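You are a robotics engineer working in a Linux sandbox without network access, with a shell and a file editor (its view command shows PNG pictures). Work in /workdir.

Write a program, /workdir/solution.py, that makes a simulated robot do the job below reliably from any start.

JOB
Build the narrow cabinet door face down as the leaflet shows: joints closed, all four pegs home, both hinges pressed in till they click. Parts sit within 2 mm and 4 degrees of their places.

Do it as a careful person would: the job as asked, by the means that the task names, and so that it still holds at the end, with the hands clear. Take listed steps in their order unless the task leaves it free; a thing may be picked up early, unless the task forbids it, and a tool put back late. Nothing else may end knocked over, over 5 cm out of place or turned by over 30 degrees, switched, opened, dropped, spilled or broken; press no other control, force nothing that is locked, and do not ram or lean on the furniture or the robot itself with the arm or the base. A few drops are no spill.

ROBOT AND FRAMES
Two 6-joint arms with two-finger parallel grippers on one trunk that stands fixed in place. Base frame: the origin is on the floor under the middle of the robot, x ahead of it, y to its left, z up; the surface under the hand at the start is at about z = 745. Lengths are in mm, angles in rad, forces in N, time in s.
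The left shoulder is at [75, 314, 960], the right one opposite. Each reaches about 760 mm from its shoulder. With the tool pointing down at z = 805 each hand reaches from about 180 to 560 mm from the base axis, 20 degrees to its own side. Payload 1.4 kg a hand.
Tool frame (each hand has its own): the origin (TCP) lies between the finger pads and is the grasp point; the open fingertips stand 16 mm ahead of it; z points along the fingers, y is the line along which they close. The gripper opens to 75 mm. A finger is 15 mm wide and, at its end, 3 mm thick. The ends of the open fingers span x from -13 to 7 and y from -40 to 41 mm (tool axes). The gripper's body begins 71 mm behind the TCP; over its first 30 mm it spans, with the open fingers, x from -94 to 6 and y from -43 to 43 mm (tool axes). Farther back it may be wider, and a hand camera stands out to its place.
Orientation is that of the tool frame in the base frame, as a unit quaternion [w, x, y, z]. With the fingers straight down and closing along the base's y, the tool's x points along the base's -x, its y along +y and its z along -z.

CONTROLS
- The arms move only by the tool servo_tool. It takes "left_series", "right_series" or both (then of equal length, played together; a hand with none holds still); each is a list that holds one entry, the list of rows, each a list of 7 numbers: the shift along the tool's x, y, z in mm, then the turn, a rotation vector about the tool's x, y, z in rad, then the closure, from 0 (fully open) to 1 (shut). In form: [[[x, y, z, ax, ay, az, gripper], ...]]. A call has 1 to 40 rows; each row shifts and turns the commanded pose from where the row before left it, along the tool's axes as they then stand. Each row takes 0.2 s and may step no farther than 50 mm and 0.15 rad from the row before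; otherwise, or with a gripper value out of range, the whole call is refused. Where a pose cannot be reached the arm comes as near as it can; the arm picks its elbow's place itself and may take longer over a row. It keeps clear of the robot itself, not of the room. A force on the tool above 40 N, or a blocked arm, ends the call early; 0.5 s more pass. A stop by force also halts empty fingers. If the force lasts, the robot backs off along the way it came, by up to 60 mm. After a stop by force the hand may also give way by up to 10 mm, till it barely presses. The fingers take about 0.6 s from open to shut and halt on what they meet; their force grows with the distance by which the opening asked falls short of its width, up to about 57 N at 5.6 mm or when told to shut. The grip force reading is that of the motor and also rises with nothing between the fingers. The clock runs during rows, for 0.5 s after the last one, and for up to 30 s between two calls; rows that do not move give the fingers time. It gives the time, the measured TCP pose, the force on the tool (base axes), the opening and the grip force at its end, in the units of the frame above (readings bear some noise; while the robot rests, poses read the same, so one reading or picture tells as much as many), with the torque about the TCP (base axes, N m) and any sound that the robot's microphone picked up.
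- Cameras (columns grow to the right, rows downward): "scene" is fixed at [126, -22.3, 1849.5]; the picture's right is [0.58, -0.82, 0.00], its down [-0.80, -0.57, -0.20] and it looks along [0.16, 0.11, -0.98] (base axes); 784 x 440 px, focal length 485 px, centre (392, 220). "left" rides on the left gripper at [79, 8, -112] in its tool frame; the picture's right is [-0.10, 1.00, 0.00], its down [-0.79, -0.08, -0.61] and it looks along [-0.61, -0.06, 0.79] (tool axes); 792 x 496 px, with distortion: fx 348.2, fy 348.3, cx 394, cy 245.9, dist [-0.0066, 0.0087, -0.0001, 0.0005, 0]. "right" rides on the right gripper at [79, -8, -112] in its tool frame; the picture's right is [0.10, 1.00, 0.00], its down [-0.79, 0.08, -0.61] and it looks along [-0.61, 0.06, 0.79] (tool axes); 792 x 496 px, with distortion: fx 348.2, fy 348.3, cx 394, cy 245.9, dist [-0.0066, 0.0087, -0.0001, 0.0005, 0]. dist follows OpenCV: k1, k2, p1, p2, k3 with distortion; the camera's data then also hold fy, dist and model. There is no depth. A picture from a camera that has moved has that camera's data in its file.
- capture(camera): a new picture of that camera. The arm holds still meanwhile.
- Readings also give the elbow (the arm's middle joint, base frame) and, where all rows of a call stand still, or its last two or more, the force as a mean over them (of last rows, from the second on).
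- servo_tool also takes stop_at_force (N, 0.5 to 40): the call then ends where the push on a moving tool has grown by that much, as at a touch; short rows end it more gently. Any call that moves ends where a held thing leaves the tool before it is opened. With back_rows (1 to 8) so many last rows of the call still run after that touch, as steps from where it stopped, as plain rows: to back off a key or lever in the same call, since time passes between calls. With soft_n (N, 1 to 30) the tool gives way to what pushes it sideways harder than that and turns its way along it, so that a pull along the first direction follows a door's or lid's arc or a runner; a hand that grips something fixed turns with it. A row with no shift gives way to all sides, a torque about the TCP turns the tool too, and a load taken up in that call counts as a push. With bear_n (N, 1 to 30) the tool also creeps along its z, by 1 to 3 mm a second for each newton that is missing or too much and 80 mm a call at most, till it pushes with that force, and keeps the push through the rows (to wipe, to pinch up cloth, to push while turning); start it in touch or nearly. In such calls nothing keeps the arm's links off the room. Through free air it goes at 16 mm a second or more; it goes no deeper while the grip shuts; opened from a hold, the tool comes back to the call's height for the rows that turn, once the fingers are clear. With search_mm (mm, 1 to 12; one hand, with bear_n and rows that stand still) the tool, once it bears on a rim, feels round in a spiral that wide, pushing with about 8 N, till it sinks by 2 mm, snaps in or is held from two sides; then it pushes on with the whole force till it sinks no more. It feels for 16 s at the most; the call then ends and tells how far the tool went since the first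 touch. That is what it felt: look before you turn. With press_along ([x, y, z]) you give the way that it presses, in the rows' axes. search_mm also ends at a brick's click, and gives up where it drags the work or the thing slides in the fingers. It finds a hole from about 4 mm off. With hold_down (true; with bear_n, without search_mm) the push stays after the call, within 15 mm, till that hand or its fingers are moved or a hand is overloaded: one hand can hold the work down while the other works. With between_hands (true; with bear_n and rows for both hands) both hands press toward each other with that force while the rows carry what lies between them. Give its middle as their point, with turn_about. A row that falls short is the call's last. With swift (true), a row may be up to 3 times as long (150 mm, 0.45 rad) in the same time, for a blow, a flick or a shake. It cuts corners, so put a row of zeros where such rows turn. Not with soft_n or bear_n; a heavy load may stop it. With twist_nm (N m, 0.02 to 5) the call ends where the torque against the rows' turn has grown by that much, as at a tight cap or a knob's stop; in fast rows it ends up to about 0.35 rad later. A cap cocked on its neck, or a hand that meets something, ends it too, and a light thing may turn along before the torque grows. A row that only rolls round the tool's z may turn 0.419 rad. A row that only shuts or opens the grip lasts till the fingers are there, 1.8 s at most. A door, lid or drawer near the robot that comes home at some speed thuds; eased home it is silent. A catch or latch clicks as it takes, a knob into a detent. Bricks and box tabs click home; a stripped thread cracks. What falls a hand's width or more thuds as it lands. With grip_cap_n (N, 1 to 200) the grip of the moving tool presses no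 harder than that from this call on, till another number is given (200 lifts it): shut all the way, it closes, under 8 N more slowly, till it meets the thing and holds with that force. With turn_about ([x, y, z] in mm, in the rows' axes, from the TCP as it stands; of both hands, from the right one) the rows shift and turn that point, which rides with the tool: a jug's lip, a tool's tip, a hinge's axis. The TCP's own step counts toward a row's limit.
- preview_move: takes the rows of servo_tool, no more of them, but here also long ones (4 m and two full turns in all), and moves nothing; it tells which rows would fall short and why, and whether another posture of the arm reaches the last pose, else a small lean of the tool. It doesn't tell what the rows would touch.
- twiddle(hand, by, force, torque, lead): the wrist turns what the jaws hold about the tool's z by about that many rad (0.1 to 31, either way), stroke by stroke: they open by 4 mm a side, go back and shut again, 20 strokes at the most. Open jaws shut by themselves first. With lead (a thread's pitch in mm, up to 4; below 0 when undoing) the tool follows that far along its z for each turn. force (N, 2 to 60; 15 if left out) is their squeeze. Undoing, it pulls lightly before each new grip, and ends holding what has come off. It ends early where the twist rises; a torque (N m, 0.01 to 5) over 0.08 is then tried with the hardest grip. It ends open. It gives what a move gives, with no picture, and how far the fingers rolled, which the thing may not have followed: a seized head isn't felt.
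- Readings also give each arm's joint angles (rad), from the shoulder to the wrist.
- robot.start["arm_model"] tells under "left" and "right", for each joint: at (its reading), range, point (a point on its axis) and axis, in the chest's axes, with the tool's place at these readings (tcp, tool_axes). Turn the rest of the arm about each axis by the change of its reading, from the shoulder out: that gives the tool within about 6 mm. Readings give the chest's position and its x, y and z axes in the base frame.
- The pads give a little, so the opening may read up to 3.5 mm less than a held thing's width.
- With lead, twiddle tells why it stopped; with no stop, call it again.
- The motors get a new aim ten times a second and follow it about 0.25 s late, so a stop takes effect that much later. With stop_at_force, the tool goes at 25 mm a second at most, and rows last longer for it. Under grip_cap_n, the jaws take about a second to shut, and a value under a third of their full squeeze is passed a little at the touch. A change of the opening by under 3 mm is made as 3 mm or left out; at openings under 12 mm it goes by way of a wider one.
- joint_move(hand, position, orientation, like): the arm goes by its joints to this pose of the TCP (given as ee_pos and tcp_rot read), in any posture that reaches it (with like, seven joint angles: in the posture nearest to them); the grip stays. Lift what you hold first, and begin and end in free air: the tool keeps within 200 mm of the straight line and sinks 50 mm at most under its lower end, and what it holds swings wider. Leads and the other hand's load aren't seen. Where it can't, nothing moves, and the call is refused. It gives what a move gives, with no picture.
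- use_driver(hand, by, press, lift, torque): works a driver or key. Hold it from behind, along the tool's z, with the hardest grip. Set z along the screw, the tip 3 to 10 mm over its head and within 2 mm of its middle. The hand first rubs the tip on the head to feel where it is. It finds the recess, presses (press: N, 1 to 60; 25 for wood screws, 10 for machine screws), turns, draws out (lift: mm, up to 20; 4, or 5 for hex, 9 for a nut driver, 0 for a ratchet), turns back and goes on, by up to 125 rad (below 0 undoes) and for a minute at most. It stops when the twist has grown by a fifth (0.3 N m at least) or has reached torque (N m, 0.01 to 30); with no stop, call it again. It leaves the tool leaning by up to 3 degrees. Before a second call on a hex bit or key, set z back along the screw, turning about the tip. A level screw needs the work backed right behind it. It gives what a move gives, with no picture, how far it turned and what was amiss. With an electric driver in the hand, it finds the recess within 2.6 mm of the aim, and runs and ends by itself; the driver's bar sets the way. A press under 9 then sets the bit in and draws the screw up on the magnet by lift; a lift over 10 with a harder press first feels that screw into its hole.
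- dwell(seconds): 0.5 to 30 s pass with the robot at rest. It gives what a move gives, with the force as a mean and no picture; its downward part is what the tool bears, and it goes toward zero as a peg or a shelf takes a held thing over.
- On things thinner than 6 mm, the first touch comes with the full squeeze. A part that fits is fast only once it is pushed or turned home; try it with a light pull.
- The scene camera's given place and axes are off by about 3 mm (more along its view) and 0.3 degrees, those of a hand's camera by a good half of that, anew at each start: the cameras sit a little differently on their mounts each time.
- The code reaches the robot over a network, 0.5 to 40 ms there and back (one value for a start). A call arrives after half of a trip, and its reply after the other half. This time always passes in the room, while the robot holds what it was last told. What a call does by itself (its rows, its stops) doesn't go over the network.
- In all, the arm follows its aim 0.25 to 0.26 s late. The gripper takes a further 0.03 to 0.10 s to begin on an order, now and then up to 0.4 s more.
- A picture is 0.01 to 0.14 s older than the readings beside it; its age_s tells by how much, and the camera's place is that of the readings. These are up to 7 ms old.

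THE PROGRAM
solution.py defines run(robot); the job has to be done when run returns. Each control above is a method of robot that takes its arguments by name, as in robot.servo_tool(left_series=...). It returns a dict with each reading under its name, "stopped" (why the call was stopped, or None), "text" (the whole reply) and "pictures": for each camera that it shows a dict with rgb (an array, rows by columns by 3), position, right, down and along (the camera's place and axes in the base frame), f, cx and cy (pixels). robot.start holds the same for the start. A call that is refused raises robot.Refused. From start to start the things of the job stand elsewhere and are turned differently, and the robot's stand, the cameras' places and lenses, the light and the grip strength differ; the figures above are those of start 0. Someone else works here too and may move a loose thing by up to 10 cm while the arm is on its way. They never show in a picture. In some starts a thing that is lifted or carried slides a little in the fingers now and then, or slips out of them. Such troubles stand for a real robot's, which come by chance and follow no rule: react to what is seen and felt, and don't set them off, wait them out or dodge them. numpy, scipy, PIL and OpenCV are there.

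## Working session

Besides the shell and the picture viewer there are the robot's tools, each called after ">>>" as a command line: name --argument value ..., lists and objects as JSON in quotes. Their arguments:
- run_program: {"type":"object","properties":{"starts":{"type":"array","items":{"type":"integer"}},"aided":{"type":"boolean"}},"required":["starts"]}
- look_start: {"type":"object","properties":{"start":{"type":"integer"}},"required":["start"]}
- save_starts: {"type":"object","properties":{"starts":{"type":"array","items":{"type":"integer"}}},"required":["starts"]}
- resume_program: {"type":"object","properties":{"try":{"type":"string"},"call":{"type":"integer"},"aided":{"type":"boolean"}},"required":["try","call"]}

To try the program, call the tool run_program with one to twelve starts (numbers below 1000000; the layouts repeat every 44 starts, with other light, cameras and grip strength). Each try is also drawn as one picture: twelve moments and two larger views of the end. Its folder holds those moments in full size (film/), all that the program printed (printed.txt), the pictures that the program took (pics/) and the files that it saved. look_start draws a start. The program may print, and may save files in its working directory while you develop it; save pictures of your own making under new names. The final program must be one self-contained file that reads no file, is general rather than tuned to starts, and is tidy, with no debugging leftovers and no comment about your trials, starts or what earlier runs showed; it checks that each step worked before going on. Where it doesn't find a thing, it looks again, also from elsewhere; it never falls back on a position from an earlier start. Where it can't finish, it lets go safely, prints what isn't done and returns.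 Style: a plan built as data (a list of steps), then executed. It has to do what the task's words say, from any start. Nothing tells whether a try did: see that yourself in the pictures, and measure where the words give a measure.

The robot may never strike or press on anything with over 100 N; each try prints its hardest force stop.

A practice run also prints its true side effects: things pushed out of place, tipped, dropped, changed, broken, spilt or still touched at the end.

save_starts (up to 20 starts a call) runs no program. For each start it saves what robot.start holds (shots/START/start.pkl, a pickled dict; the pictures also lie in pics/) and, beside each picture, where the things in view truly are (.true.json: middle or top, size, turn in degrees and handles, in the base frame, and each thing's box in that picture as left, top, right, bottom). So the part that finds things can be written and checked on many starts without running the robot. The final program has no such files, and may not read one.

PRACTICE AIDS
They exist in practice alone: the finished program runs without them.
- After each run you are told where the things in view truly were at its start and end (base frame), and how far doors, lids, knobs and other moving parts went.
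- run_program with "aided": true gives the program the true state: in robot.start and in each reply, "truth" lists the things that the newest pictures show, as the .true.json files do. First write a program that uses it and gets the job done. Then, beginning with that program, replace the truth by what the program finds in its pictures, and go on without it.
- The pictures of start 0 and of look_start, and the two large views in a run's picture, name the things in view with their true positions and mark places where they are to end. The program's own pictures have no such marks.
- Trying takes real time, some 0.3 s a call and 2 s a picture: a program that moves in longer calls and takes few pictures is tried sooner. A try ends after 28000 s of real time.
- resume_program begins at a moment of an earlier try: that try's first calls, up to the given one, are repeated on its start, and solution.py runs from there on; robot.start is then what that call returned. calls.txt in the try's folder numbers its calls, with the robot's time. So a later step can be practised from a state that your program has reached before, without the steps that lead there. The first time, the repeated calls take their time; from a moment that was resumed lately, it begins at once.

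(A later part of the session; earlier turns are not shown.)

```bash
cd /workdir; cat src/p6_shop.py
```

```text
from p5_arm import *
# ---------------------------------------------------------------- the things on the bench, and looking at them

FLAT = variances(15, 15, 0.1, 0.001, 0.001, 0.15)
LOOSE = variances(15, 15, 4, 0.08, 0.08, 0.15)
STIRRED = variances(2, 2, 0, 0, 0, 0.015)
NUDGED = variances(5, 5, 0, 0, 0, 0.04)
ROCKED = variances(0, 0, 0.7, 0.015, 0.015, 0.02)
CREEP = variances(0.1, 0.05, 0.1, 0.001, 0.003, 0.001)
SLIP = variances(4, 0.3, 4, 0.01, 0.15, 0.01)
OVER_THE_SHOULDER = np.array([-0.45, 0.0, 1.0])
SEARCH = [(x, y, (-0.3, 0.4 * lean, 1)) for lean in (0, 1, -1) for x, y in
          ((-200, 300), (-40, 350), (90, 330), (-200, 100), (-60, 150), (-200, -100), (-60, -120), (-200, -300), (-50, -300))]
AROUND = [OVER_THE_SHOULDER, (-0.3, 0.5, 1), (-0.3, -0.5, 1), (0.1, 0, 1), (-0.8, 0, 1)]
SIGHT_LINE = unit(np.array([-0.36, 0.0, 0.93]))


class Thing:
    """A part: its shape, the ways it can rest, the ways it can be gripped, and what is known of it.

    It is joined once it has entered its joint, and has a seat, which it follows from then on, once it is fast there.
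    """

    def __init__(self, name, shape, least, weight=0.0, rests=(), turns=1, grips=()):
        self.name, self.shape, self.least, self.weight = name, shape, least, weight
        self.rests, self.turns, self.grips = rests, turns, grips
        self.place, self.seat, self.known, self.missed, self.joined = np.eye(4), None, False, True, False
        self.groove, self.slack, self.snags = 0.0, None, []

    @property
    def T(self):
        return self.seat.T if self.seat else self.place

    @T.setter
    def T(self, T):
        self.place = T

    def rest_like(self, T):
        return min((rest for rest, _ in self.rests), key=lambda rest: abs(rest[2, 2] - T[2, 2]))

    def apart(self, A, B):
        """The farthest that a corner moves from the place A to the place B, unless the thing looks the same after it."""
        corners = self.shape.corners * ((0, 0, 1) if self.shape is PEG else 1)
        twins = [B, B @ at(yaw=np.pi)] if self.shape in (RAIL, PANEL) else [B]
        return min(np.linalg.norm(apply(A, corners) - apply(T, corners), axis=1).max() for T in twins)


class Place:
    """A pose in a thing's frame, which follows whatever is learnt of that thing."""

    def __init__(self, base, offset):
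        self.base, self.offset = base, offset

    @property
    def T(self):
        return self.base.T @ self.offset

    def moved(self, x=0.0, y=0.0, z=0.0):
        return Place(self.base, at(x, y, z) @ self.offset)


class Shop:
    """Both arms and all things: finds the things and moves the arms between them."""

    def __init__(self, robot, things):
        self.robot, self.things = robot, things
        self.chart = Chart(robot.start)
        self.arms = [Arm(robot, hand, self.chart) for hand in ('right', 'left')]
        self.bench = Thing('bench', BENCH, 0.3)
        self.bench.T = at(440, 50, BOARD_Z)
        self.parked = set()

    # ---- room to move

    def resting(self, *but):
        held = [arm.load for arm in self.arms]
        return [thing for thing in self.things if thing.known and thing not in held and thing not in but]

    def obstacles(self, *but):
        fixed = [(self.bench.T, body) for body in (BENCH, LEAFLET, TABLE, BESIDE_BOARD)] + [(np.eye(4), SHELF)]
        return fixed + [(thing.T, thing.shape) for thing in self.resting(*but)]

    def clutter(self, *but):
        """The obstacles that stand up from the board and the table."""
        return [(T, FITTINGS if body is BENCH else body) for T, body in self.obstacles(*but) if body is not TABLE]

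    @staticmethod
    def room(body, T, obstacles, enough=30.0):
        for place, other in obstacles:
            enough = clearance(body, T, other, place, enough) if enough > 0 else enough
        return enough

    def headroom(self, arm, q, obstacles, enough):
        tool = self.chart.tool(arm.hand, q)
        room = self.room(hand_body(arm.opening), tool, obstacles, enough)
        return self.room(arm.load.shape, tool @ arm.hold, obstacles, room) if arm.load else room

    def sweep(self, arm, start, end):
        """Joint positions from start to end, with the tool's height changing evenly."""
        A, B = self.chart.tool(arm.hand, start), self.chart.tool(arm.hand, end)
        count = int(max(np.linalg.norm(B[:3, 3] - A[:3, 3]) / 22, abs(end - start).max() / 0.08)) + 1
        path = []
        for t in np.arange(1, count + 1) / count:
            q = start + (end - start) * t
            T = self.chart.tool(arm.hand, q)
            level = arm.joints(raised(T, A[2, 3] + t * (B[2, 3] - A[2, 3]) - T[2, 3]), 0.01)
            path.append(q if level is None or abs(level - q).max() > 0.5 else level)
        return path

    def waypoints(self, arm, goal):
        """Joint positions over and behind both ends of a move and in between, with the ends first."""
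        A, B = arm.tool, self.chart.tool(arm.hand, goal)
        middle = self.chart.tool(arm.hand, (arm.q + goal) / 2)
        tools = [at(x=-back, z=up) @ T for T in (A, B) for back in (0, 50, 110) for up in (0, 25, 60, 110, 170) if back or up]
        tools += [raised(T, max(A[2, 3], B[2, 3]) - T[2, 3]) for T in (A, B)]
        tools += [pose(middle[:3, :3], (x, middle[1, 3], BOARD_Z + z)) for x in (290, 350, 420) for z in (50, 80, 130, 200)]
        return [arm.q, goal] + [q for q in (arm.joints(T, 0.03) for T in tools) if q is not None]

    def route_costs(self, arm, nodes):
        """Short ways are cheap; an empty hand keeps high over whatever may have been moved, a full one keeps low."""
        tips = np.array([apply(self.chart.tool(arm.hand, q), FINGERTIP) for q in nodes])
        across = np.linalg.norm(tips[:, None, :2] - tips[:, :2], axis=2) + 60 * abs(np.array(nodes)[:, None] - nodes).max(2)
        height = tips[:, 2] - BOARD_Z
        dislike = np.maximum(height - 60, 0) / 40 if arm.load else np.maximum(95 - height, 0) / 12
        return 25 + abs(height[:, None] - height) + across * (1 + np.maximum(dislike[:, None], dislike))

    def travel(self, arm, goal):
        for other in self.arms:
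            if other is not arm:
                self.park(other)
        self.parked.discard(arm.hand)
        self.cross(arm, goal)

    def cross(self, arm, goal, margin=14.0):
        """Moves the arm to the joints goal by the lowest way that keeps clear of everything."""
        obstacles = self.obstacles() + [(other.tool, hand_body(75)) for other in self.arms if other is not arm]
        ends = [(forward(arm.hand, q)[:3, 3], self.headroom(arm, q, obstacles, margin)) for q in (arm.q, goal)]

        def clear(q):
            here = forward(arm.hand, q)[:3, 3]
            needed = min([margin] + [room - 1.5 + 0.2 * np.linalg.norm(here - end) for end, room in ends])
            return self.headroom(arm, q, obstacles, margin) >= needed - 1e-6

        nodes = self.waypoints(arm, goal)
        costs, legs = self.route_costs(arm, nodes), {}
        for k in range(2, len(nodes)):
            if not clear(nodes[k]):
                costs[k] = costs[:, k] = np.inf
        while True:
            length, before = dijkstra(costs, indices=0, return_predecessors=True)
            if np.isinf(length[1]):
                raise OutOfReach('no clear way for the %s arm' % arm.hand)
            way = [1]
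            while way[0]:
                way.insert(0, before[way[0]])
            for a, b in zip(way, way[1:]):
                if (a, b) not in legs:
                    legs[a, b] = self.sweep(arm, nodes[a], nodes[b])
                    if not all(clear(q) for q in legs[a, b]):
                        costs[a, b] = np.inf
                        break
            else:
                return arm.follow([q for a, b in zip(way, way[1:]) for q in legs[a, b] + [nodes[b]]])

    def park(self, arm):
        if arm.hand not in self.parked:
            self.cross(arm, inverse(arm.hand, pose(DOWN, (255, 335 * SIDE[arm.hand], 1000))))
            arm.resync()
            self.parked.add(arm.hand)

    # ---- looking

    def picture(self, arm):
        view = View(self.robot.capture(camera=arm.hand)['pictures'][arm.hand], arm.opening)
        view.arm, view.q, view.effort, view.seen = arm.hand, arm.q, arm.effort, {}
        view.load = [(arm.load, arm.hold)] if arm.load else []
        self.chart.aim(view)
        return view

    def screens(self, view, thing):
        """What may hide the thing in this view."""
        screens = [(other.T, other.shape.solids) for other in self.resting(thing) if self.in_the_way(view, other, thing)]
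        screens += [(view.tool @ T, load.shape.solids) for load, T in view.load if load is not thing]
        screens += [(np.eye(4), SHELF.solids)]
        fixed = LEAFLET.solids + FITTINGS.solids * (thing is not self.bench)
        return screens + [(self.bench.T, fixed)] * self.bench.known

    @staticmethod
    def in_the_way(view, other, thing):
        if not thing.known:
            return True
        (a, ra), (b, rb) = [(apply(t.T, t.shape.middle) - view.eye, t.shape.radius) for t in (other, thing)]
        return np.linalg.norm(unit(a) - unit(b)) < 1.5 * (ra / np.linalg.norm(a) + rb / np.linalg.norm(b)) + 0.05

    @staticmethod
    def match(view, thing, spread, screens, distance):
        """The thing's best fit within the spread around where it is expected."""
        blur = 350 * np.sqrt(np.trace(spread[:3, :3])) / distance
        if blur < 2.5 or thing.shape is BENCH:
            return refine(view, thing.shape, thing.T, thing.T, spread, screens)
        turn = 1.5 * np.sqrt(spread[5, 5])
        guesses = [nudge(thing.T, np.r_[np.zeros(5), a]) for a in ((0, -turn, turn) if turn * thing.shape.radius > 3 else (0,))]
        fit = locate(view, thing.shape, guesses, spread, int(min(3 * blur + 4, 100)), screens, 3)
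        return refine(view, thing.shape, fit.T, thing.T, spread, screens, (3, 2))

    def measure(self, view, thing, wanted=True):
        """Fits a thing near where it is expected and, if it is there, learns from it."""
        spread = self.chart.spread(view, thing)
        screens = self.screens(view, thing)
        index, _, _, _, shown = contour(view, thing.shape, thing.T, screens)
        if len(index) < 25 or not wanted and len(index) < 60 and shown < 0.5:
            return False
        distance = np.linalg.norm(apply(thing.T, thing.shape.edge[index]) - view.eye, axis=1).mean()
        fit = self.match(view, thing, spread, screens, distance)
        if fit.score < thing.least + 0.1 and thing is not self.bench and (wanted or shown > 0.4):
            moved = NUDGED + 6 * ROCKED * (thing.shape is HINGE)
            wider = self.match(view, thing, spread + moved, screens, distance)
            if wider.score > max(thing.least + 0.1, fit.score + 0.15):
                fit = wider
                self.chart.loosen(thing, moved)
        if fit.score >= thing.least + 0.1 and self.chart.surprise(view, thing, fit) > 5:
            self.chart.doubt(view.arm)
            self.chart.loosen(thing, STIRRED * (thing is not self.bench))
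        if fit.score < thing.least or fit.count < 25 or self.chart.surprise(view, thing, fit) > 7:
            thing.missed |= shown > 0.4 and distance < 400
            return False
        self.chart.update(view, thing, fit)
        view.seen[thing], thing.missed = fit, False
        if thing.shape is RAIL and not thing.joined:
            self.read_groove(view, thing, screens)
        return True

    @staticmethod
    def read_groove(view, rail, screens):
        """A rail's grooved edge has a dark band; turns the rail about if the band is on the other side."""
        side = np.sign(apply(inv(rail.T), view.eye)[1])
        points = apply(rail.T, [[(x, 26 * side, z) for x in range(-20, 21, 2)] for z in (16, 9.5, 3)])
        shown, pixels = view.shows(points.reshape(-1, 3), screens, 3).reshape(3, -1).all(0), view.project(points)
        height = np.linalg.norm(pixels[0, 10] - pixels[2, 10])
        if shown.sum() >= 8 and height >= 9 and side * unit(view.eye - points[1, 10]) @ rail.T[:3, 1] > 0.2:
            upper, middle, lower = np.log(np.median(view.sample(pixels)[:, shown], 1) + 1)
            rail.groove += side * min(height, 18) / 12 * np.clip((middle - (upper + lower) / 2 + 0.1) / 0.1, -1, 1)
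            if rail.groove < 0:
                rail.T, rail.groove = rail.T @ at(yaw=np.pi), -rail.groove

    def measure_load(self, view, arm):
        """Fits the load in the hand, where it was or where it has slid to."""
        load, T = arm.load, view.tool @ arm.hold
        turn, screens = np.kron(np.eye(2), view.tool[:3, :3]), self.screens(view, load)
        if load.shape is PEG:
            screens += [(thing.T, thing.shape.blots) for thing in self.resting() + [self.bench] if thing.shape is not PEG]
        spread = turn @ (load.slack + CREEP) @ turn.T
        fit = refine(view, load.shape, T, T, spread, screens, (4, 3, 2))
        wide = turn @ (load.slack + SLIP) @ turn.T
        for good, angles in ((0.75, (0, -0.12, 0.12, -0.25, 0.25)), (0.35, (-0.4, 0.4, -0.55, 0.55, -0.7, 0.7))):
            if fit.score < good:
                guesses = [view.tool @ pose(ry(a)) @ arm.hold for a in angles]
                slid = refine(view, load.shape, locate(view, load.shape, guesses, wide, 24, screens, 4).T, T, wide, screens, (3, 2))
                if slid.score > max(fit.score + 0.1, 0.45) and slid.count > 0.7 * fit.count:
                    fit, spread = slid, wide
        if fit.score > 0.3:
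            arm.hold, load.T, view.seen[load] = inv(view.tool) @ fit.T, fit.T, fit
            load.slack = turn.T @ np.linalg.inv(np.linalg.inv(spread) + 0.3 * fit.info) @ turn
            view.load = [(load, arm.hold)]

    def look(self, arm, *wanted):
        """Takes a picture and measures the wanted things, and the larger things as landmarks."""
        view = self.picture(arm)
        if arm.load:
            self.measure_load(view, arm)
        marks = [thing for thing in self.resting(*wanted) if thing.shape is not PEG]
        marks.sort(key=lambda thing: -thing.shape.radius)
        for thing in marks[:1] + [self.bench] + marks[1:] + list(wanted):
            if thing.known and not thing.seat:
                self.measure(view, thing, thing in wanted)
        if arm.load:
            arm.load.T = view.tool @ arm.hold
        return view

    def watch(self, arm, thing):
        """Looks at a thing that has just been moved; returns whether it is where it should be."""
        thing.missed = thing not in self.look(arm, thing).seen
        return not thing.missed

    def vantages(self, arms, point, distance, toward=UP, unlike=()):
        """Free tool poses, best first, from which a hand camera sees point from about the direction toward."""
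        options = []
        for arm in arms:
            azimuth = np.arctan2(point[1] - 300 * SIDE[arm.hand], point[0] - 60)
            for yaw, pitch, lean in itertools.product(range(-100, 101, 20), range(-45, 46, 15), (-30, -15, 0, 15, 30)):
                R = rz(azimuth + yaw * DEG) @ ry(pitch * DEG) @ rx(lean * DEG) @ DOWN
                back = -R @ SIGHT_LINE
                cost = np.linalg.norm(back - toward) + abs(yaw) / 500 + abs(lean) / 200 + 0.15 * (arm.hand in self.parked)
                cost += sum(max(0, 0.6 - np.linalg.norm(R - view.tool[:3, :3]) / 2) for view in unlike)
                options.append((cost, arm, pose(R, point + back * distance - R @ self.chart.mount[arm.hand][:3, 3])))
        obstacles = self.obstacles()
        for _, arm, T in sorted(options, key=lambda option: option[0]):
            eye = apply(T, self.chart.mount[arm.hand][:3, 3])
            if T[0, 3] < 200 or SHELF.solids[0].hides(eye, point[None], 5)[0]:
                continue
            q = arm.joints(T)
            if q is not None and self.headroom(arm, q, obstacles, 25) >= 25:
                yield arm, q

    def look_at(self, point, distance, *wanted, arms=None, **where):
        for arm, q in itertools.islice(self.vantages(arms or self.arms, point, distance, **where), 6):
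            with contextlib.suppress(OutOfReach):
                self.travel(arm, q)
                return self.look(arm, *wanted)
        raise OutOfReach('no place to look from')

    # ---- finding

    def seeds(self, view, thing):
        """Places on and around the board at which the picture has edges that no known thing accounts for."""
        xs, ys = np.arange(-335, 190, 2.5), np.arange(-440, 490, 2.5)
        X, Y = np.meshgrid(xs, ys, indexing='ij')
        points = apply(self.bench.T, np.stack([X, Y, 0 * X + 10], -1).reshape(-1, 3))
        pixels = view.project(points).reshape(*X.shape, 2)
        busy = view.sample(pixels, np.linalg.norm(view.slopes, axis=2)) > 0.55
        busy &= (np.linalg.norm(points - view.eye, axis=1) < 480).reshape(X.shape)
        rim = apply(self.bench.T, BOARD.corners[BOARD.corners[:, 2] == 0])
        known = np.zeros(view.grey.shape, np.uint8)
        for a, b in itertools.combinations(rim, 2):
            if np.linalg.norm(a - b) < 900:
                line = np.linspace(a, b, 60)
                cv2.polylines(known, [np.int32(view.project(line[(line - view.eye) @ view.camera[:3, 2] > 30]))], False, 1, 13)
        busy &= view.sample(pixels, known) == 0
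        busy[busy] = view.shows(points[busy.ravel()], self.screens(view, thing), 5.0)
        mass = cv2.boxFilter(np.float32(busy), -1, (13, 13), normalize=False)
        seeds = []
        while mass.max() > 10 and len(seeds) < 40:
            i, j = np.unravel_index(mass.argmax(), mass.shape)
            seeds.append(apply(self.bench.T, (xs[i], ys[j], 0)))
            mass[np.hypot(X - xs[i], Y - ys[j]) < 36] = 0
        return seeds

    def on_board(self, thing, T, margin):
        """Whether the thing, or the middle part of a long one, is over the board."""
        corners = thing.shape.middle + (thing.shape.corners - thing.shape.middle) * (0.6 if thing.shape.radius > 90 else 1)
        xy = apply(inv(self.bench.T) @ T, corners)[:, :2]
        return (xy > BOARD.corners.min(0)[:2] + margin).all() and (xy < BOARD.corners.max(0)[:2] - margin).all()

    def settle_on(self, view, thing, fit, screens):
        """The fit and its spread, taken as resting on the board wherever the picture allows that."""
        rest = thing.rest_like(fit.T)
        level = at(*fit.T[:2, 3], BOARD_Z, yaw_of(fit.T)) @ rest
        spread = FLAT + ROCKED * (tilt_of(rest) > 0)
        if self.on_board(thing, level, 0) and np.linalg.norm(gap(level, fit.T)[3:]) < 0.12:
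            flat = refine(view, thing.shape, level, level, spread + variances(0, 0, 0.6, 0.004, 0.004, 0), screens, (5, 3, 2))
            if flat.score > fit.score - 0.06:
                return at(*flat.T[:2, 3], BOARD_Z, yaw_of(flat.T)) @ rest, spread
        return fit.T, LOOSE

    def candidates(self, view, thing, seeds):
        """Fits of the thing in this view, turned every way around each seed; a long thing has one end at the seed."""
        screens, shape, matches = self.screens(view, thing), thing.shape, []
        anchor = shape.middle + (0, (shape.high[1] - 12) * (shape.radius > 90), 0)
        for seed in seeds:
            reach = int(30 * 350 / np.linalg.norm(seed - view.eye))
            near = [(T, solids) for T, solids in screens if self.covers(view, T, solids, seed, shape.radius + anchor[1] + 40)]
            found = []
            for rest, yaws in thing.rests:
                for yaw in yaws:
                    T = at(yaw=yaw) @ rest
                    T[:2, 3] += seed[:2] - apply(T, anchor)[:2]
                    found += slide(view, shape, raised(T, BOARD_Z), reach, near, 1, 0.5)
            matches += sorted(found, key=lambda match: -match[0])[:3]
        fits, solid = [], [(T, body) for T, body in self.obstacles(thing) if body is not BESIDE_BOARD]
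        for _, T in sorted(matches, key=lambda match: -match[0])[:14]:
            leans = (0, 0.22, -0.22) if shape is PLAIN_STILE and not self.on_board(thing, T, 5) else (0,)
            for turn, lean in itertools.product(np.arange(thing.turns) * np.pi, leans):
                guess = T @ pose(rz(turn) @ ry(lean))
                prior = raised(guess, thing.rest_like(T)[2, 3] + BOARD_Z - guess[2, 3])
                fit = refine(view, shape, guess, prior, LOOSE, screens, (9, 6, 4, 3, 2, 2))
                if fit.shown > 0.5 and self.room(shape, fit.T, solid, 1) > -5:
                    fits.append(fit)
        return sorted(fits, key=lambda fit: -fit.trust)

    @staticmethod
    def covers(view, T, solids, point, radius):
        return any(s.hides(apply(inv(T), view.eye), apply(inv(T), [point]), radius)[0] for s in solids)

    def spot(self, views, thing, near=None):
        """Searches the views for a thing whose place is not known, everywhere or only near a point."""
        found, searches = [], []
        thing.known = thing.joined = False
        for view in views:
            self.chart.aim(view)
            seeds = self.seeds(view, thing)
            searches.append(([s for s in seeds if near is None or np.linalg.norm(s - near) < thing.shape.radius + 130], view))
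        for seeds, view in sorted(searches, key=lambda search: -len(search[0])):
            found += [(fit.trust, view, fit) for fit in self.candidates(view, thing, seeds)[:1]]
            if found and found[-1][0] > thing.least + 0.28:
                break
        trust, view, fit = max(found, key=lambda f: f[0], default=(0, None, None))
        if trust >= thing.least + 0.07:
            self.chart.put(thing, *self.settle_on(view, thing, fit, self.screens(view, thing)))
            thing.known, thing.groove = True, 0.0
            thing.known = self.measure(view, thing)
        thing.missed = True
        return thing.known

    def inspect(self, thing, distance=230, toward=OVER_THE_SHOULDER, unlike=()):
        return self.look_at(apply(thing.T, thing.shape.middle), distance + 0.5 * thing.shape.radius, thing, toward=unit(toward), unlike=unlike)

    def confirm(self, thing):
        """Looks closely where the thing is thought to be, until two views agree on its place there or nearby."""
        views, doubts = [], 0
        for toward in AROUND[:3] * thing.joined:
            self.chart.loosen(thing, STIRRED)
            views.append(self.inspect(thing, 250, np.array(toward), views))
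            if thing in views[-1].seen:
                return True
        for toward in AROUND:
            expected, thing.known = thing.T, True
            self.chart.loosen(thing, NUDGED)
            views.append(self.inspect(thing, 250, np.array(toward), views))
            before, now = ([0] + [view.seen[thing].trust - thing.least if thing in view.seen else 0 for view in views])[-2:]
            note('confirm', thing.name, before, now)
            if now > 0.25 or min(before, now) > 0.1 or self.spot(
                    views[-1:], thing, apply(expected, thing.shape.middle)) and thing.apart(expected, thing.T) < 20:
                thing.missed = False
                return True
            doubts += not thing.known
            note('unconfirmed', thing.name, thing.known, thing.apart(expected, thing.T))
            if doubts > 2:
                break
        thing.known = False
        return False

    def find(self, thing):
        """Looks for a thing where it last was, then all over the bench."""
        note('find', thing.name, thing.known)
        if thing.known and self.confirm(thing):
            return True
        for x, y, toward in SEARCH:
            with contextlib.suppress(OutOfReach):
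                view = self.look_at(apply(self.bench.T, (x, y, 10)), 290, toward=unit(np.array(toward)))
                if self.spot([view], thing) and self.confirm(thing):
                    return True
        thing.missed = False
        return False
```

```bash
cd /workdir; cat src/p7_parts.py src/p8_hands.py
```

```text
from p6_shop import *
# ---------------------------------------------------------------- the parts and how they are gripped


class Grip:
    """A tool pose in a part's frame, with the part's width between the fingers; slant is how level the camera's sight of it is."""

    def __init__(self, yaw, pitch, centre, depth, width, cost):
        R = rz(yaw) @ ry(pitch) @ DOWN
        self.T = pose(R, np.array(centre) + R @ (depth * FINGER_AXIS - FINGERTIP))
        self.width, self.cost, self.slant = width, cost, np.linalg.norm(unit(apply(self.T, (79, 0, -112)))[:2])


def flat_grips(yaw, width, height, shifts):
    """Grips from above on a part that lies on the board, with the fingertips just over the board."""
    grips = []
    for flip, pitch, shift in itertools.product((0, np.pi), np.arange(-40, 41, 10) * DEG, shifts):
        depth = (height - 3.0 - 6.5 * abs(np.sin(pitch))) / -(ry(pitch) @ DOWN @ FINGER_AXIS)[2]
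        grips.append(Grip(yaw + flip, pitch, rz(yaw) @ (shift, 0, height), depth, width, (pitch / 0.6) ** 2 + (shift / 30) ** 2))
    return grips


def hinge_grips():
    """Grips on the hinge's arm, and across its cup for where the arm cannot be got at."""
    holds = ((58, 11), (58, 5), (66, 4), (50, 5), (42, 6.5), (34, 5))
    grips = [Grip(flip, pitch * DEG, (1, 0, height), depth, 16, (11 - depth) / 10)
             for flip in (0, np.pi) for pitch in range(-150, 151, 10) for height, depth in holds]
    grips += [Grip(flip, pitch * DEG, (0, 0, 3), 3, 35, 5) for flip in (0, np.pi) for pitch in range(-130, 131, 10)]
    return [grip for grip in grips if clearance(hand_body(grip.width + 4), grip.T, HINGE, np.eye(4)) > 1.0]


def peg_grips():
    """Grips on the peg's upper end, and shallow slanting ones for a peg that lies on its side."""
    holds = [(pitch, 31, 7 - abs(pitch) / 25, (pitch / 35) ** 2) for pitch in range(-50, 51, 10)]
    holds += [(side * pitch, 29, depth, 4) for side in (1, -1) for pitch, depth in ((45, -2.2), (52, -1.2), (60, -0.3))]
    return [Grip(yaw * DEG, pitch * DEG, (0, 0, height), depth, 8, cost) for yaw in range(0, 360, 15) for pitch, height, depth, cost in holds]


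def door_parts():
    def around(span, step):
        return np.arange(0, span, step) * DEG

    level = np.eye(4)
    stile = flat_grips(np.pi / 2, 52, 10, (0, -20, 20, -40, 40))
    rail = flat_grips(0, 52, 10, (0,)) + [Grip(yaw, pitch * DEG, (0, 0, 19), 4.5 - abs(pitch) / 12, 48, 6)
                                          for yaw in (np.pi / 2, -np.pi / 2) for pitch in (-20, 0, 20)]
    hinge, hinge_rests = hinge_grips(), [(level, around(360, 30)), (pose(ry(-105 * DEG), (0, 0, 21)), around(360, 15))]
    peg, peg_rests = peg_grips(), [(level, [0]), (pose(ry(np.pi / 2), (0, 0, 4)), around(180, 15))]
    parts = [Thing('bored stile', BORED_STILE, 0.5, 1.5, [(level, around(360, 4))], 2, stile),
             Thing('plain stile', PLAIN_STILE, 0.4, 1.6, [(level, around(360, 4))], 2, stile),
             Thing('panel', PANEL, 0.5, 0.6, [(level, around(360, 5))], 1, flat_grips(np.pi / 2, 59, 9, (0, -20, 20)))]
    parts += [Thing('rail', RAIL, 0.47, 0.3, [(level, around(180, 12))], 2, rail) for _ in range(2)]
    parts += [Thing('hinge', HINGE, 0.3, 0.6, hinge_rests, 1, hinge) for _ in range(2)]
    return parts + [Thing('peg', PEG, 0.35, 0.0, peg_rests, 1, peg) for _ in range(4)]
from p7_parts import *
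# ---------------------------------------------------------------- picking up, carrying and setting down

SNUG, ROOMY, WIDE = 9, 15, 22
CAREFUL = (0.7, 0.7, 0.7, 0.012, 0.012, 0.012)
GRASPED = variances(0.7, 0.7, 0.3, 0.004, 0.004, 0.008)
PINCHED = variances(1, 1, 0, 0, 0, 0.015)
SET_DOWN = variances(2, 2, 0.1, 0.001, 0.001, 0.03)
SPARE_SPOTS = list(itertools.product((-90, -130, -170, -210), range(-300, 301, 60)))


class Hands(Shop):
    """Chooses grips and arms, and moves things from place to place, by way of spare spots where one grip won't do."""

    # ---- choosing

    def rough_costs(self, thing, places):
        """For each place, arm and grip: how awkward that is for the joints."""
        tools = np.array(places)[:, None] @ np.array([grip.T for grip in thing.grips])
        lowest = (tools[..., 2, :3] @ hand_body(0).corners.T).min(-1) + tools[..., 2, 3]
        floor = np.array([min(BOARD_Z, apply(T, thing.shape.corners)[:, 2].min()) for T in places])
        costs = []
        for arm in self.arms:
            q = np.array([self.chart.rough_joints(arm.hand, at(z=z) @ tools) for z in (0, 45)])
            room = np.nan_to_num(np.minimum(q - np.maximum(JOINT_LOW, (-9, -9, 0.45, -9, -9, -9)), JOINT_HIGH - q), nan=-1).min(0)
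            cost = 2 * np.exp(-room / 0.15).sum(-1) + [grip.cost for grip in thing.grips]
            costs.append(np.where((room.min(-1) > 0.09) & (lowest > floor[:, None] + 0.5), cost, np.inf))
        return np.concatenate(costs, 1)

    def leeway(self, thing, T, grip, spare=SNUG):
        """How near the open hand comes to other things on its way down to this grip."""
        body, tool = hand_body(min(75, grip.width + spare)), T @ grip.T
        if self.room(body, tool, [(self.bench.T, GROUND)], 2) < 0.5:
            return 0.0
        others = self.clutter(thing)
        return min(self.room(body, raised(tool, z), others, 12) for z in (0, 15, 35))

    def spare_places(self, thing):
        """Where the thing may be let go on the board, each with the place in which it then comes to rest."""
        places = []
        for (rest, _), (x, y), yaw in itertools.product(thing.rests, SPARE_SPOTS, np.arange(0, 360, 30) * DEG):
            if thing.shape is PEG and (yaw or tilt_of(rest)):
                continue
            T = at(yaw=yaw) @ rest
            T[:2, 3] += (x, y) - apply(T, thing.shape.middle)[:2]
            if self.on_board(thing, self.bench.T @ T, 4):
                places.append((T, T))
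                if thing.shape is HINGE and not tilt_of(rest):
                    places.append((T @ at(x=-16) @ pose(ry(-15 * DEG)) @ at(x=16), T))
        return places

    def is_free(self, thing, T, room=12):
        return self.room(thing.shape, T, self.clutter(thing), room) >= room

    def choose(self, thing, goals, most):
        """The cost and the first move of the easiest way to any goal: arm, grip, and the goal or else a spare place.

        A goal is a list of places that the thing has to pass in one grip.
        """
        spare, count = self.spare_places(thing), len(thing.grips)
        drops = [self.bench.T @ drop for drop, _ in spare]
        rests = [self.bench.T @ rest for _, rest in spare]
        tables = {'start': ([[thing.T]], self.rough_costs(thing, [thing.T])),
                  'goal': ([[place.T for place in goal] for goal in goals],
                           np.array([self.rough_costs(thing, [place.T for place in goal]).max(0) for goal in goals])),
                  'drop': ([[T] for T in drops], self.rough_costs(thing, drops)),
                  'rest': ([[T] for T in rests], self.rough_costs(thing, rests))}
        start, goal, drop, rest = (costs for _, costs in tables.values())
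        goal += np.tile([0 if thing.shape.bright else 3 * grip.slant ** 6 + 8 * max(0, 0.45 - grip.slant) for grip in thing.grips], 2)
        for grip in thing.snags:
            start += np.tile([4 * np.exp(-np.linalg.norm(gap(grip.T, other.T) * (1, 1, 1, 30, 30, 30)) / 8) for other in thing.grips], 2)
        checked = set()
        for _ in range(1500):
            held, links = [start[0]], []
            for _ in range(most):
                down = held[-1] + drop
                up = down.min(1)[:, None] + 4 + rest
                held.append(up.min(0))
                links.append((up.argmin(0), down.argmin(1)))
            totals = np.array(held)[:, None] + goal
            hops, g, k = np.unravel_index(totals.argmin(), totals.shape)
            if np.isinf(totals.min()):
                break
            way = [('goal', g, k)]
            for spots, grips in links[:hops][::-1]:
                way += [('rest', spots[k], k), ('drop', spots[k], grips[spots[k]])]
                k = grips[spots[k]]
            way.append(('start', 0, k))
            fresh = [entry for entry in way if entry not in checked]
            if not fresh:
                target = goals[g] if not hops else [Place(self.bench, T) for T in spare[way[-2][1]]]
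                return totals.min(), self.arms[k // count], thing.grips[k % count], target, not hops
            for table, row, k in fresh:
                checked.add((table, row, k))
                places, costs = tables[table]
                if table == 'drop' and not self.is_free(thing, places[row][0]):
                    costs[row] = np.inf
                    continue
                room = min(self.leeway(thing, T, thing.grips[k % count]) for T in places[row])
                cost = 8 * np.exp((1 - room) / 2.5) if room >= 1 else np.inf
                for twin in (k % count, k % count + count):
                    costs[row, twin] += cost
                    checked.add((table, row, twin))
        return np.inf, None, None, None, False

    # ---- handling

    def lift_for(self, thing, tool):
        """How far the hand has to rise for its fingertips to be over the thing."""
        return apply(thing.T, thing.shape.corners)[:, 2].max() - apply(tool, FINGERTIP)[2]

    def reach(self, arm, T):
        q = arm.joints(T, 0.02)
        if q is None:
            raise OutOfReach('the %s arm cannot reach that far' % arm.hand)
        self.travel(arm, q)

    def take(self, arm, thing, grip):
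        spare = max((WIDE, ROOMY, SNUG), key=lambda spare: min(spare / 2, self.leeway(thing, thing.T, grip, spare)))
        lift = self.lift_for(thing, thing.T @ grip.T)
        thing.snags.append(grip)
        self.open(arm, grip.width + spare)
        self.reach(arm, raised(thing.T @ grip.T, lift + 22))
        for height in (lift + 5, 0):
            self.make_sure(thing, thing in self.look(arm, thing).seen, 'is not where it was')
            arm.straight(raised(thing.T @ grip.T, height))
        arm.settle(thing.T @ grip.T, (1.2, 1.2, 0.8, 0.015, 0.015, 0.015), FINGERTIP, tries=5)
        self.make_sure(thing, np.linalg.norm(arm.miss(thing.T @ grip.T, FINGERTIP)[:3]) < 3.5, 'is not reached by the fingers')
        arm.grip(0)
        self.chart.loosen(thing, PINCHED)
        self.make_sure(thing, -5 < arm.opening - grip.width < 2.5, 'is not between the fingers')
        seen = thing in self.look(arm, thing).seen or thing.shape is PEG
        note('took', thing.name, arm.hand, seen, arm.opening, arm.miss(thing.T @ grip.T, FINGERTIP) * (1, 1, 1, 57, 57, 57))
        self.make_sure(thing, seen and np.linalg.norm(arm.miss(thing.T @ grip.T, FINGERTIP)[:3]) < 5, 'has dodged the fingers')
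        arm.load, arm.hold, arm.width = thing, inv(arm.tool) @ thing.T, arm.opening
        thing.slack = GRASPED * (1 if thing.shape.bright else 4)
        if not thing.joined:
            arm.straight(raised(arm.tool, 24))
            self.check_load(arm)
        thing.snags.clear()

    @staticmethod
    def make_sure(thing, holds, trouble):
        if not holds:
            thing.missed = True
            raise Setback('the %s %s' % (thing.name, trouble))

    def open(self, arm, opening):
        if abs(arm.opening - min(opening, 75)) > 3:
            arm.grip(opening)

    def check_load(self, arm):
        """Looks at the load, which has to be in the hand still and, unless it is small and dark, plain to see."""
        view = self.look(arm)
        if not arm.holds or arm.load.shape.bright and arm.load not in view.seen:
            raise Setback('the %s is not safe in the hand' % arm.load.name)

    def tool_for(self, arm, place):
        return place.T @ inv(arm.hold)

    def steer(self, arm, place, point, tolerance, way=UP, **how):
        """Brings a point of the load to its place, and looks again until the pictures agree."""
        for _ in range(3):
            arm.settle(self.tool_for(arm, place), tolerance, apply(arm.hold, point), way, **how)
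            self.check_load(arm)
            if abs(arm.astray(self.tool_for(arm, place), tolerance, apply(arm.hold, point), way)[0]).max() < 1.3:
                return True
        return False

    def lower(self, arm, place, height=20):
        """Carries the load over its place and down to just above it."""
        self.reach(arm, self.tool_for(arm, place.moved(z=height)))
        self.check_load(arm)
        arm.straight(self.tool_for(arm, place.moved(z=3)))

    def let_go(self, arm, spare, rest=None, spread=SET_DOWN):
        """Opens the hand and lifts it clear; rest is where the load will settle. Returns whether it is seen there."""
        thing, T = arm.load, arm.tool @ arm.hold
        if rest:
            self.chart.tie(thing, rest.base, spread, rest.offset)
        elif thing.shape.bright:
            self.chart.put(thing, at(*T[:2, 3], BOARD_Z, yaw_of(T)), spread)
        else:
            self.chart.put(thing, T, variances(1, 1, 2, 0.02, 0.02, 0.02))
        arm.load = None
        arm.unburden()
        arm.grip(arm.opening + spare + 2)
        arm.straight(raised(arm.tool, self.lift_for(thing, arm.tool) + 15), free=False)
        if not arm.in_step:
            arm.resync()
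        return self.watch(arm, thing)

    def touch_down(self, arm, drop, rest):
        arm.straight(self.tool_for(arm, drop.moved(z=3)))
        arm.settle(self.tool_for(arm, drop.moved(z=2)), (2, 2, 1, 0.015, 0.015, 0.03), arm.hold[:3, 3])
        arm.straight(self.tool_for(arm, drop.moved(z=-0.5)), free=False)
        return self.let_go(arm, SNUG, rest)

    def set_down(self, arm, drop, rest):
        thing = arm.load
        self.reach(arm, self.tool_for(arm, drop.moved(z=20)))
        self.check_load(arm)
        self.make_sure(thing, self.touch_down(arm, drop, rest) or self.confirm(thing), 'did not stay where it was put')

    def fetch(self, things, goals):
        """Gets the handiest of some things into a hand that can take it along a goal; returns the arm and that goal."""
        for _ in range(6):
            ways = [(*self.choose(thing, goals, 0 if thing.joined else 3), thing) for thing in things]
            cost, arm, grip, target, final, thing = min(ways, key=lambda way: way[0])
            if np.isinf(cost):
                raise Setback('no grip takes the %s to its place' % thing.name)
            note('fetch', thing.name, arm.hand, cost, final, self.in_door(thing.T)[:3, 3], tilt_of(thing.T) / DEG, 'grip', grip.T[:3, 3], grip.T[:3, 2])
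            self.take(arm, thing, grip)
            if final:
                return arm, target
            self.set_down(arm, *target)
            things = [thing]
        raise Setback('the %s keeps coming to lie wrong' % thing.name)

    def move_aside(self, thing, zone):
        """Sets the thing down on a spare spot outside a zone of the bench."""
        rests = [Place(self.bench, rest) for drop, rest in self.spare_places(thing) if drop is rest]
        goals = [[rest] for rest in rests if clearance(thing.shape, rest.offset, zone, np.eye(4), 12) >= 12 and self.is_free(thing, rest.T, 25)]
        arm, (rest,) = self.fetch([thing], goals)
        self.set_down(arm, rest, rest)

    def unload(self, arm):
        """Leaves what the hand holds in its joint, or else on the nearest free spot, level if the hand can do that."""
        thing = arm.load
        if thing.joined:
            return self.let_go(arm, 5)
        self.rise(arm, apply(thing.T, thing.shape.corners)[:, 2].min(), 24)
        here = inv(self.bench.T) @ thing.T
        rest = thing.rest_like(here)
        heading = np.arctan2(here[1, 2], here[0, 2]) if thing.shape is PEG and tilt_of(rest) else yaw_of(here)
        spots = sorted([tuple(here[:2, 3])] + SPARE_SPOTS, key=lambda spot: np.linalg.norm(spot - here[:2, 3]))
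        for R, (x, y), turn in itertools.product((rz(heading) @ rest[:3, :3], here[:3, :3]), spots, (0, -0.6, 0.6)):
            place = Place(self.bench, pose(rz(turn) @ R, (x, y, -(thing.shape.corners @ R[2]).min())))
            tool = self.tool_for(arm, place)
            if self.on_board(thing, place.T, 15) and self.is_free(thing, place.T) and all(
                    arm.joints(raised(tool, z)) is not None for z in (0, 45)) and self.room(
                    hand_body(arm.opening + SNUG), tool, self.obstacles(), 1) > -1:
                self.reach(arm, raised(tool, 20))
                self.look(arm)
                return self.touch_down(arm, place, place)
        self.shove(arm, raised(arm.tool, -150), -UP, 2, arm.hold[:3, 3], 6.0)
        arm.ease(-UP)
        self.let_go(arm, SNUG)
        thing.missed = True

    @staticmethod
    def rise(arm, z, height):
        """Lifts the hand straight up till what is now at z is height over the board, or as far as the arm reaches."""
        for share in (1, 0.6, 0.3):
            above = raised(arm.tool, share * max(0, BOARD_Z + height - z))
            if arm.joints(above, 0.015) is not None:
                return arm.straight(above, free=False)

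    def free_hands(self):
        """After a setback: sets down what is held, notes what was lost, and lifts the hands clear."""
        for arm in self.arms:
            if arm.hand in self.parked:
                continue
            arm.follow([arm.q + arm.give], free=False)
            arm.unburden()
            if arm.holds:
                self.unload(arm)
            elif arm.load:
                lost, arm.load = arm.load, None
                lost.missed = True
            if arm.opening < 74 and arm.closure > 0.95:
                arm.grip(arm.opening + SNUG)
            self.rise(arm, apply(arm.tool, FINGERTIP)[2], 90)
            if not arm.in_step:
                arm.resync()

    # ---- pushing

    def shove(self, arm, tool, way, most, point, step=3.0, enough=0.4, haste=1.0):
        """Moves along way toward the pose tool, pressing harder while it sticks; returns how far it stays short."""
        force, aside = 0.0, np.zeros(3)
        for _ in range(60):
            miss = arm.miss(tool, point)[:3]
            short = miss @ way
            across = miss - short * way
            note('shove', short, force, (arm.miss(tool, point) * (1, 1, 1, 1000, 1000, 1000)).round(1), aside, arm.force)
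            if short < enough or force > most or np.linalg.norm(arm.force) > most + 11:
                break
            astray = np.linalg.norm(across) > 1.3 and np.linalg.norm(aside) < 1.5
            aside = aside + 0.15 * across if astray else aside * (0.5 if across @ aside < np.linalg.norm(aside) else 1)
            ahead = 0 if astray else min(step, short + 0.5)
            arm.straight(at(*way * (ahead - short)) @ tool, force=way * force + aside, point=point, free=False, pace=8.0)
            gained = short - arm.miss(tool, point)[:3] @ way
            if not astray:
                force += haste * (0.35 * force + 1 if gained < 0.3 * ahead else -0.4 * force if gained > 1.3 * ahead else 0)
        return short

    @staticmethod
    def push_postures(height):
        """Tool poses against an edge of some height, with opening and cost: spread fingers head on, or shut ones side on."""
        postures = [(ry(pitch * DEG) @ DOWN, 70, abs(pitch + 32) / 57) for pitch in range(-40, -14, 5)]
        postures += [(ry(pitch * DEG) @ rz(yaw * DEG) @ DOWN, 0, 1.5 + abs(pitch + 22) / 57) for pitch in (-10, -20, -30) for yaw in (90, -90)]
        for R, opening, cost in postures:
            fingers = Body(hand_body(opening).solids[:2], 1.0).points @ R.T
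            lift = 4.5 - fingers[:, 2].min()
            yield pose(R, (-fingers[fingers[:, 2] + lift < height, 0].max(), 0, lift)), opening, cost

    def push(self, edge, height, distance, most, haste=1.0):
        """Pushes a part's edge by distance along its x; returns how far the fingers went beyond where the edge was."""
        options = []
        for (offset, opening, cost), arm in itertools.product(self.push_postures(height), self.arms):
            tools = [edge.T @ at(x=x, z=z) @ offset for x, z in ((-5, 30), (-5, 0), (distance, 0))]
            joints = [arm.joints(T, 0.1) for T in tools]
            room = min(self.room(hand_body(opening), T, self.clutter(), 10) for T in tools[:2])
            if all(q is not None for q in joints) and room > 1.5:
                options.append((cost - room / 20 + np.exp(-(joints[2][2] - 0.5) / 0.3), arm, offset, opening))
        if not options:
            raise Setback('no room to push')
        _, arm, offset, opening = min(options, key=lambda option: option[0])
        note('push', arm.hand, opening, offset[:3, 2], offset[:3, 3])
        self.open(arm, opening)
        self.reach(arm, edge.T @ at(x=-5, z=30) @ offset)
        self.look(arm)
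        arm.straight(edge.T @ at(x=-5) @ offset)
        arm.settle(edge.T @ at(x=-5) @ offset, (1.5, 1.5, 1, 0.02, 0.02, 0.012), FINGERTIP)
        way = edge.T[:3, 0]
        short = self.shove(arm, edge.T @ at(x=distance) @ offset, way, most, FINGERTIP, 4.0, haste=haste)
        arm.ease(way, 3)
        arm.straight(at(*(-5 * way + 30 * UP)) @ arm.tool, free=False)
        return distance - short
```

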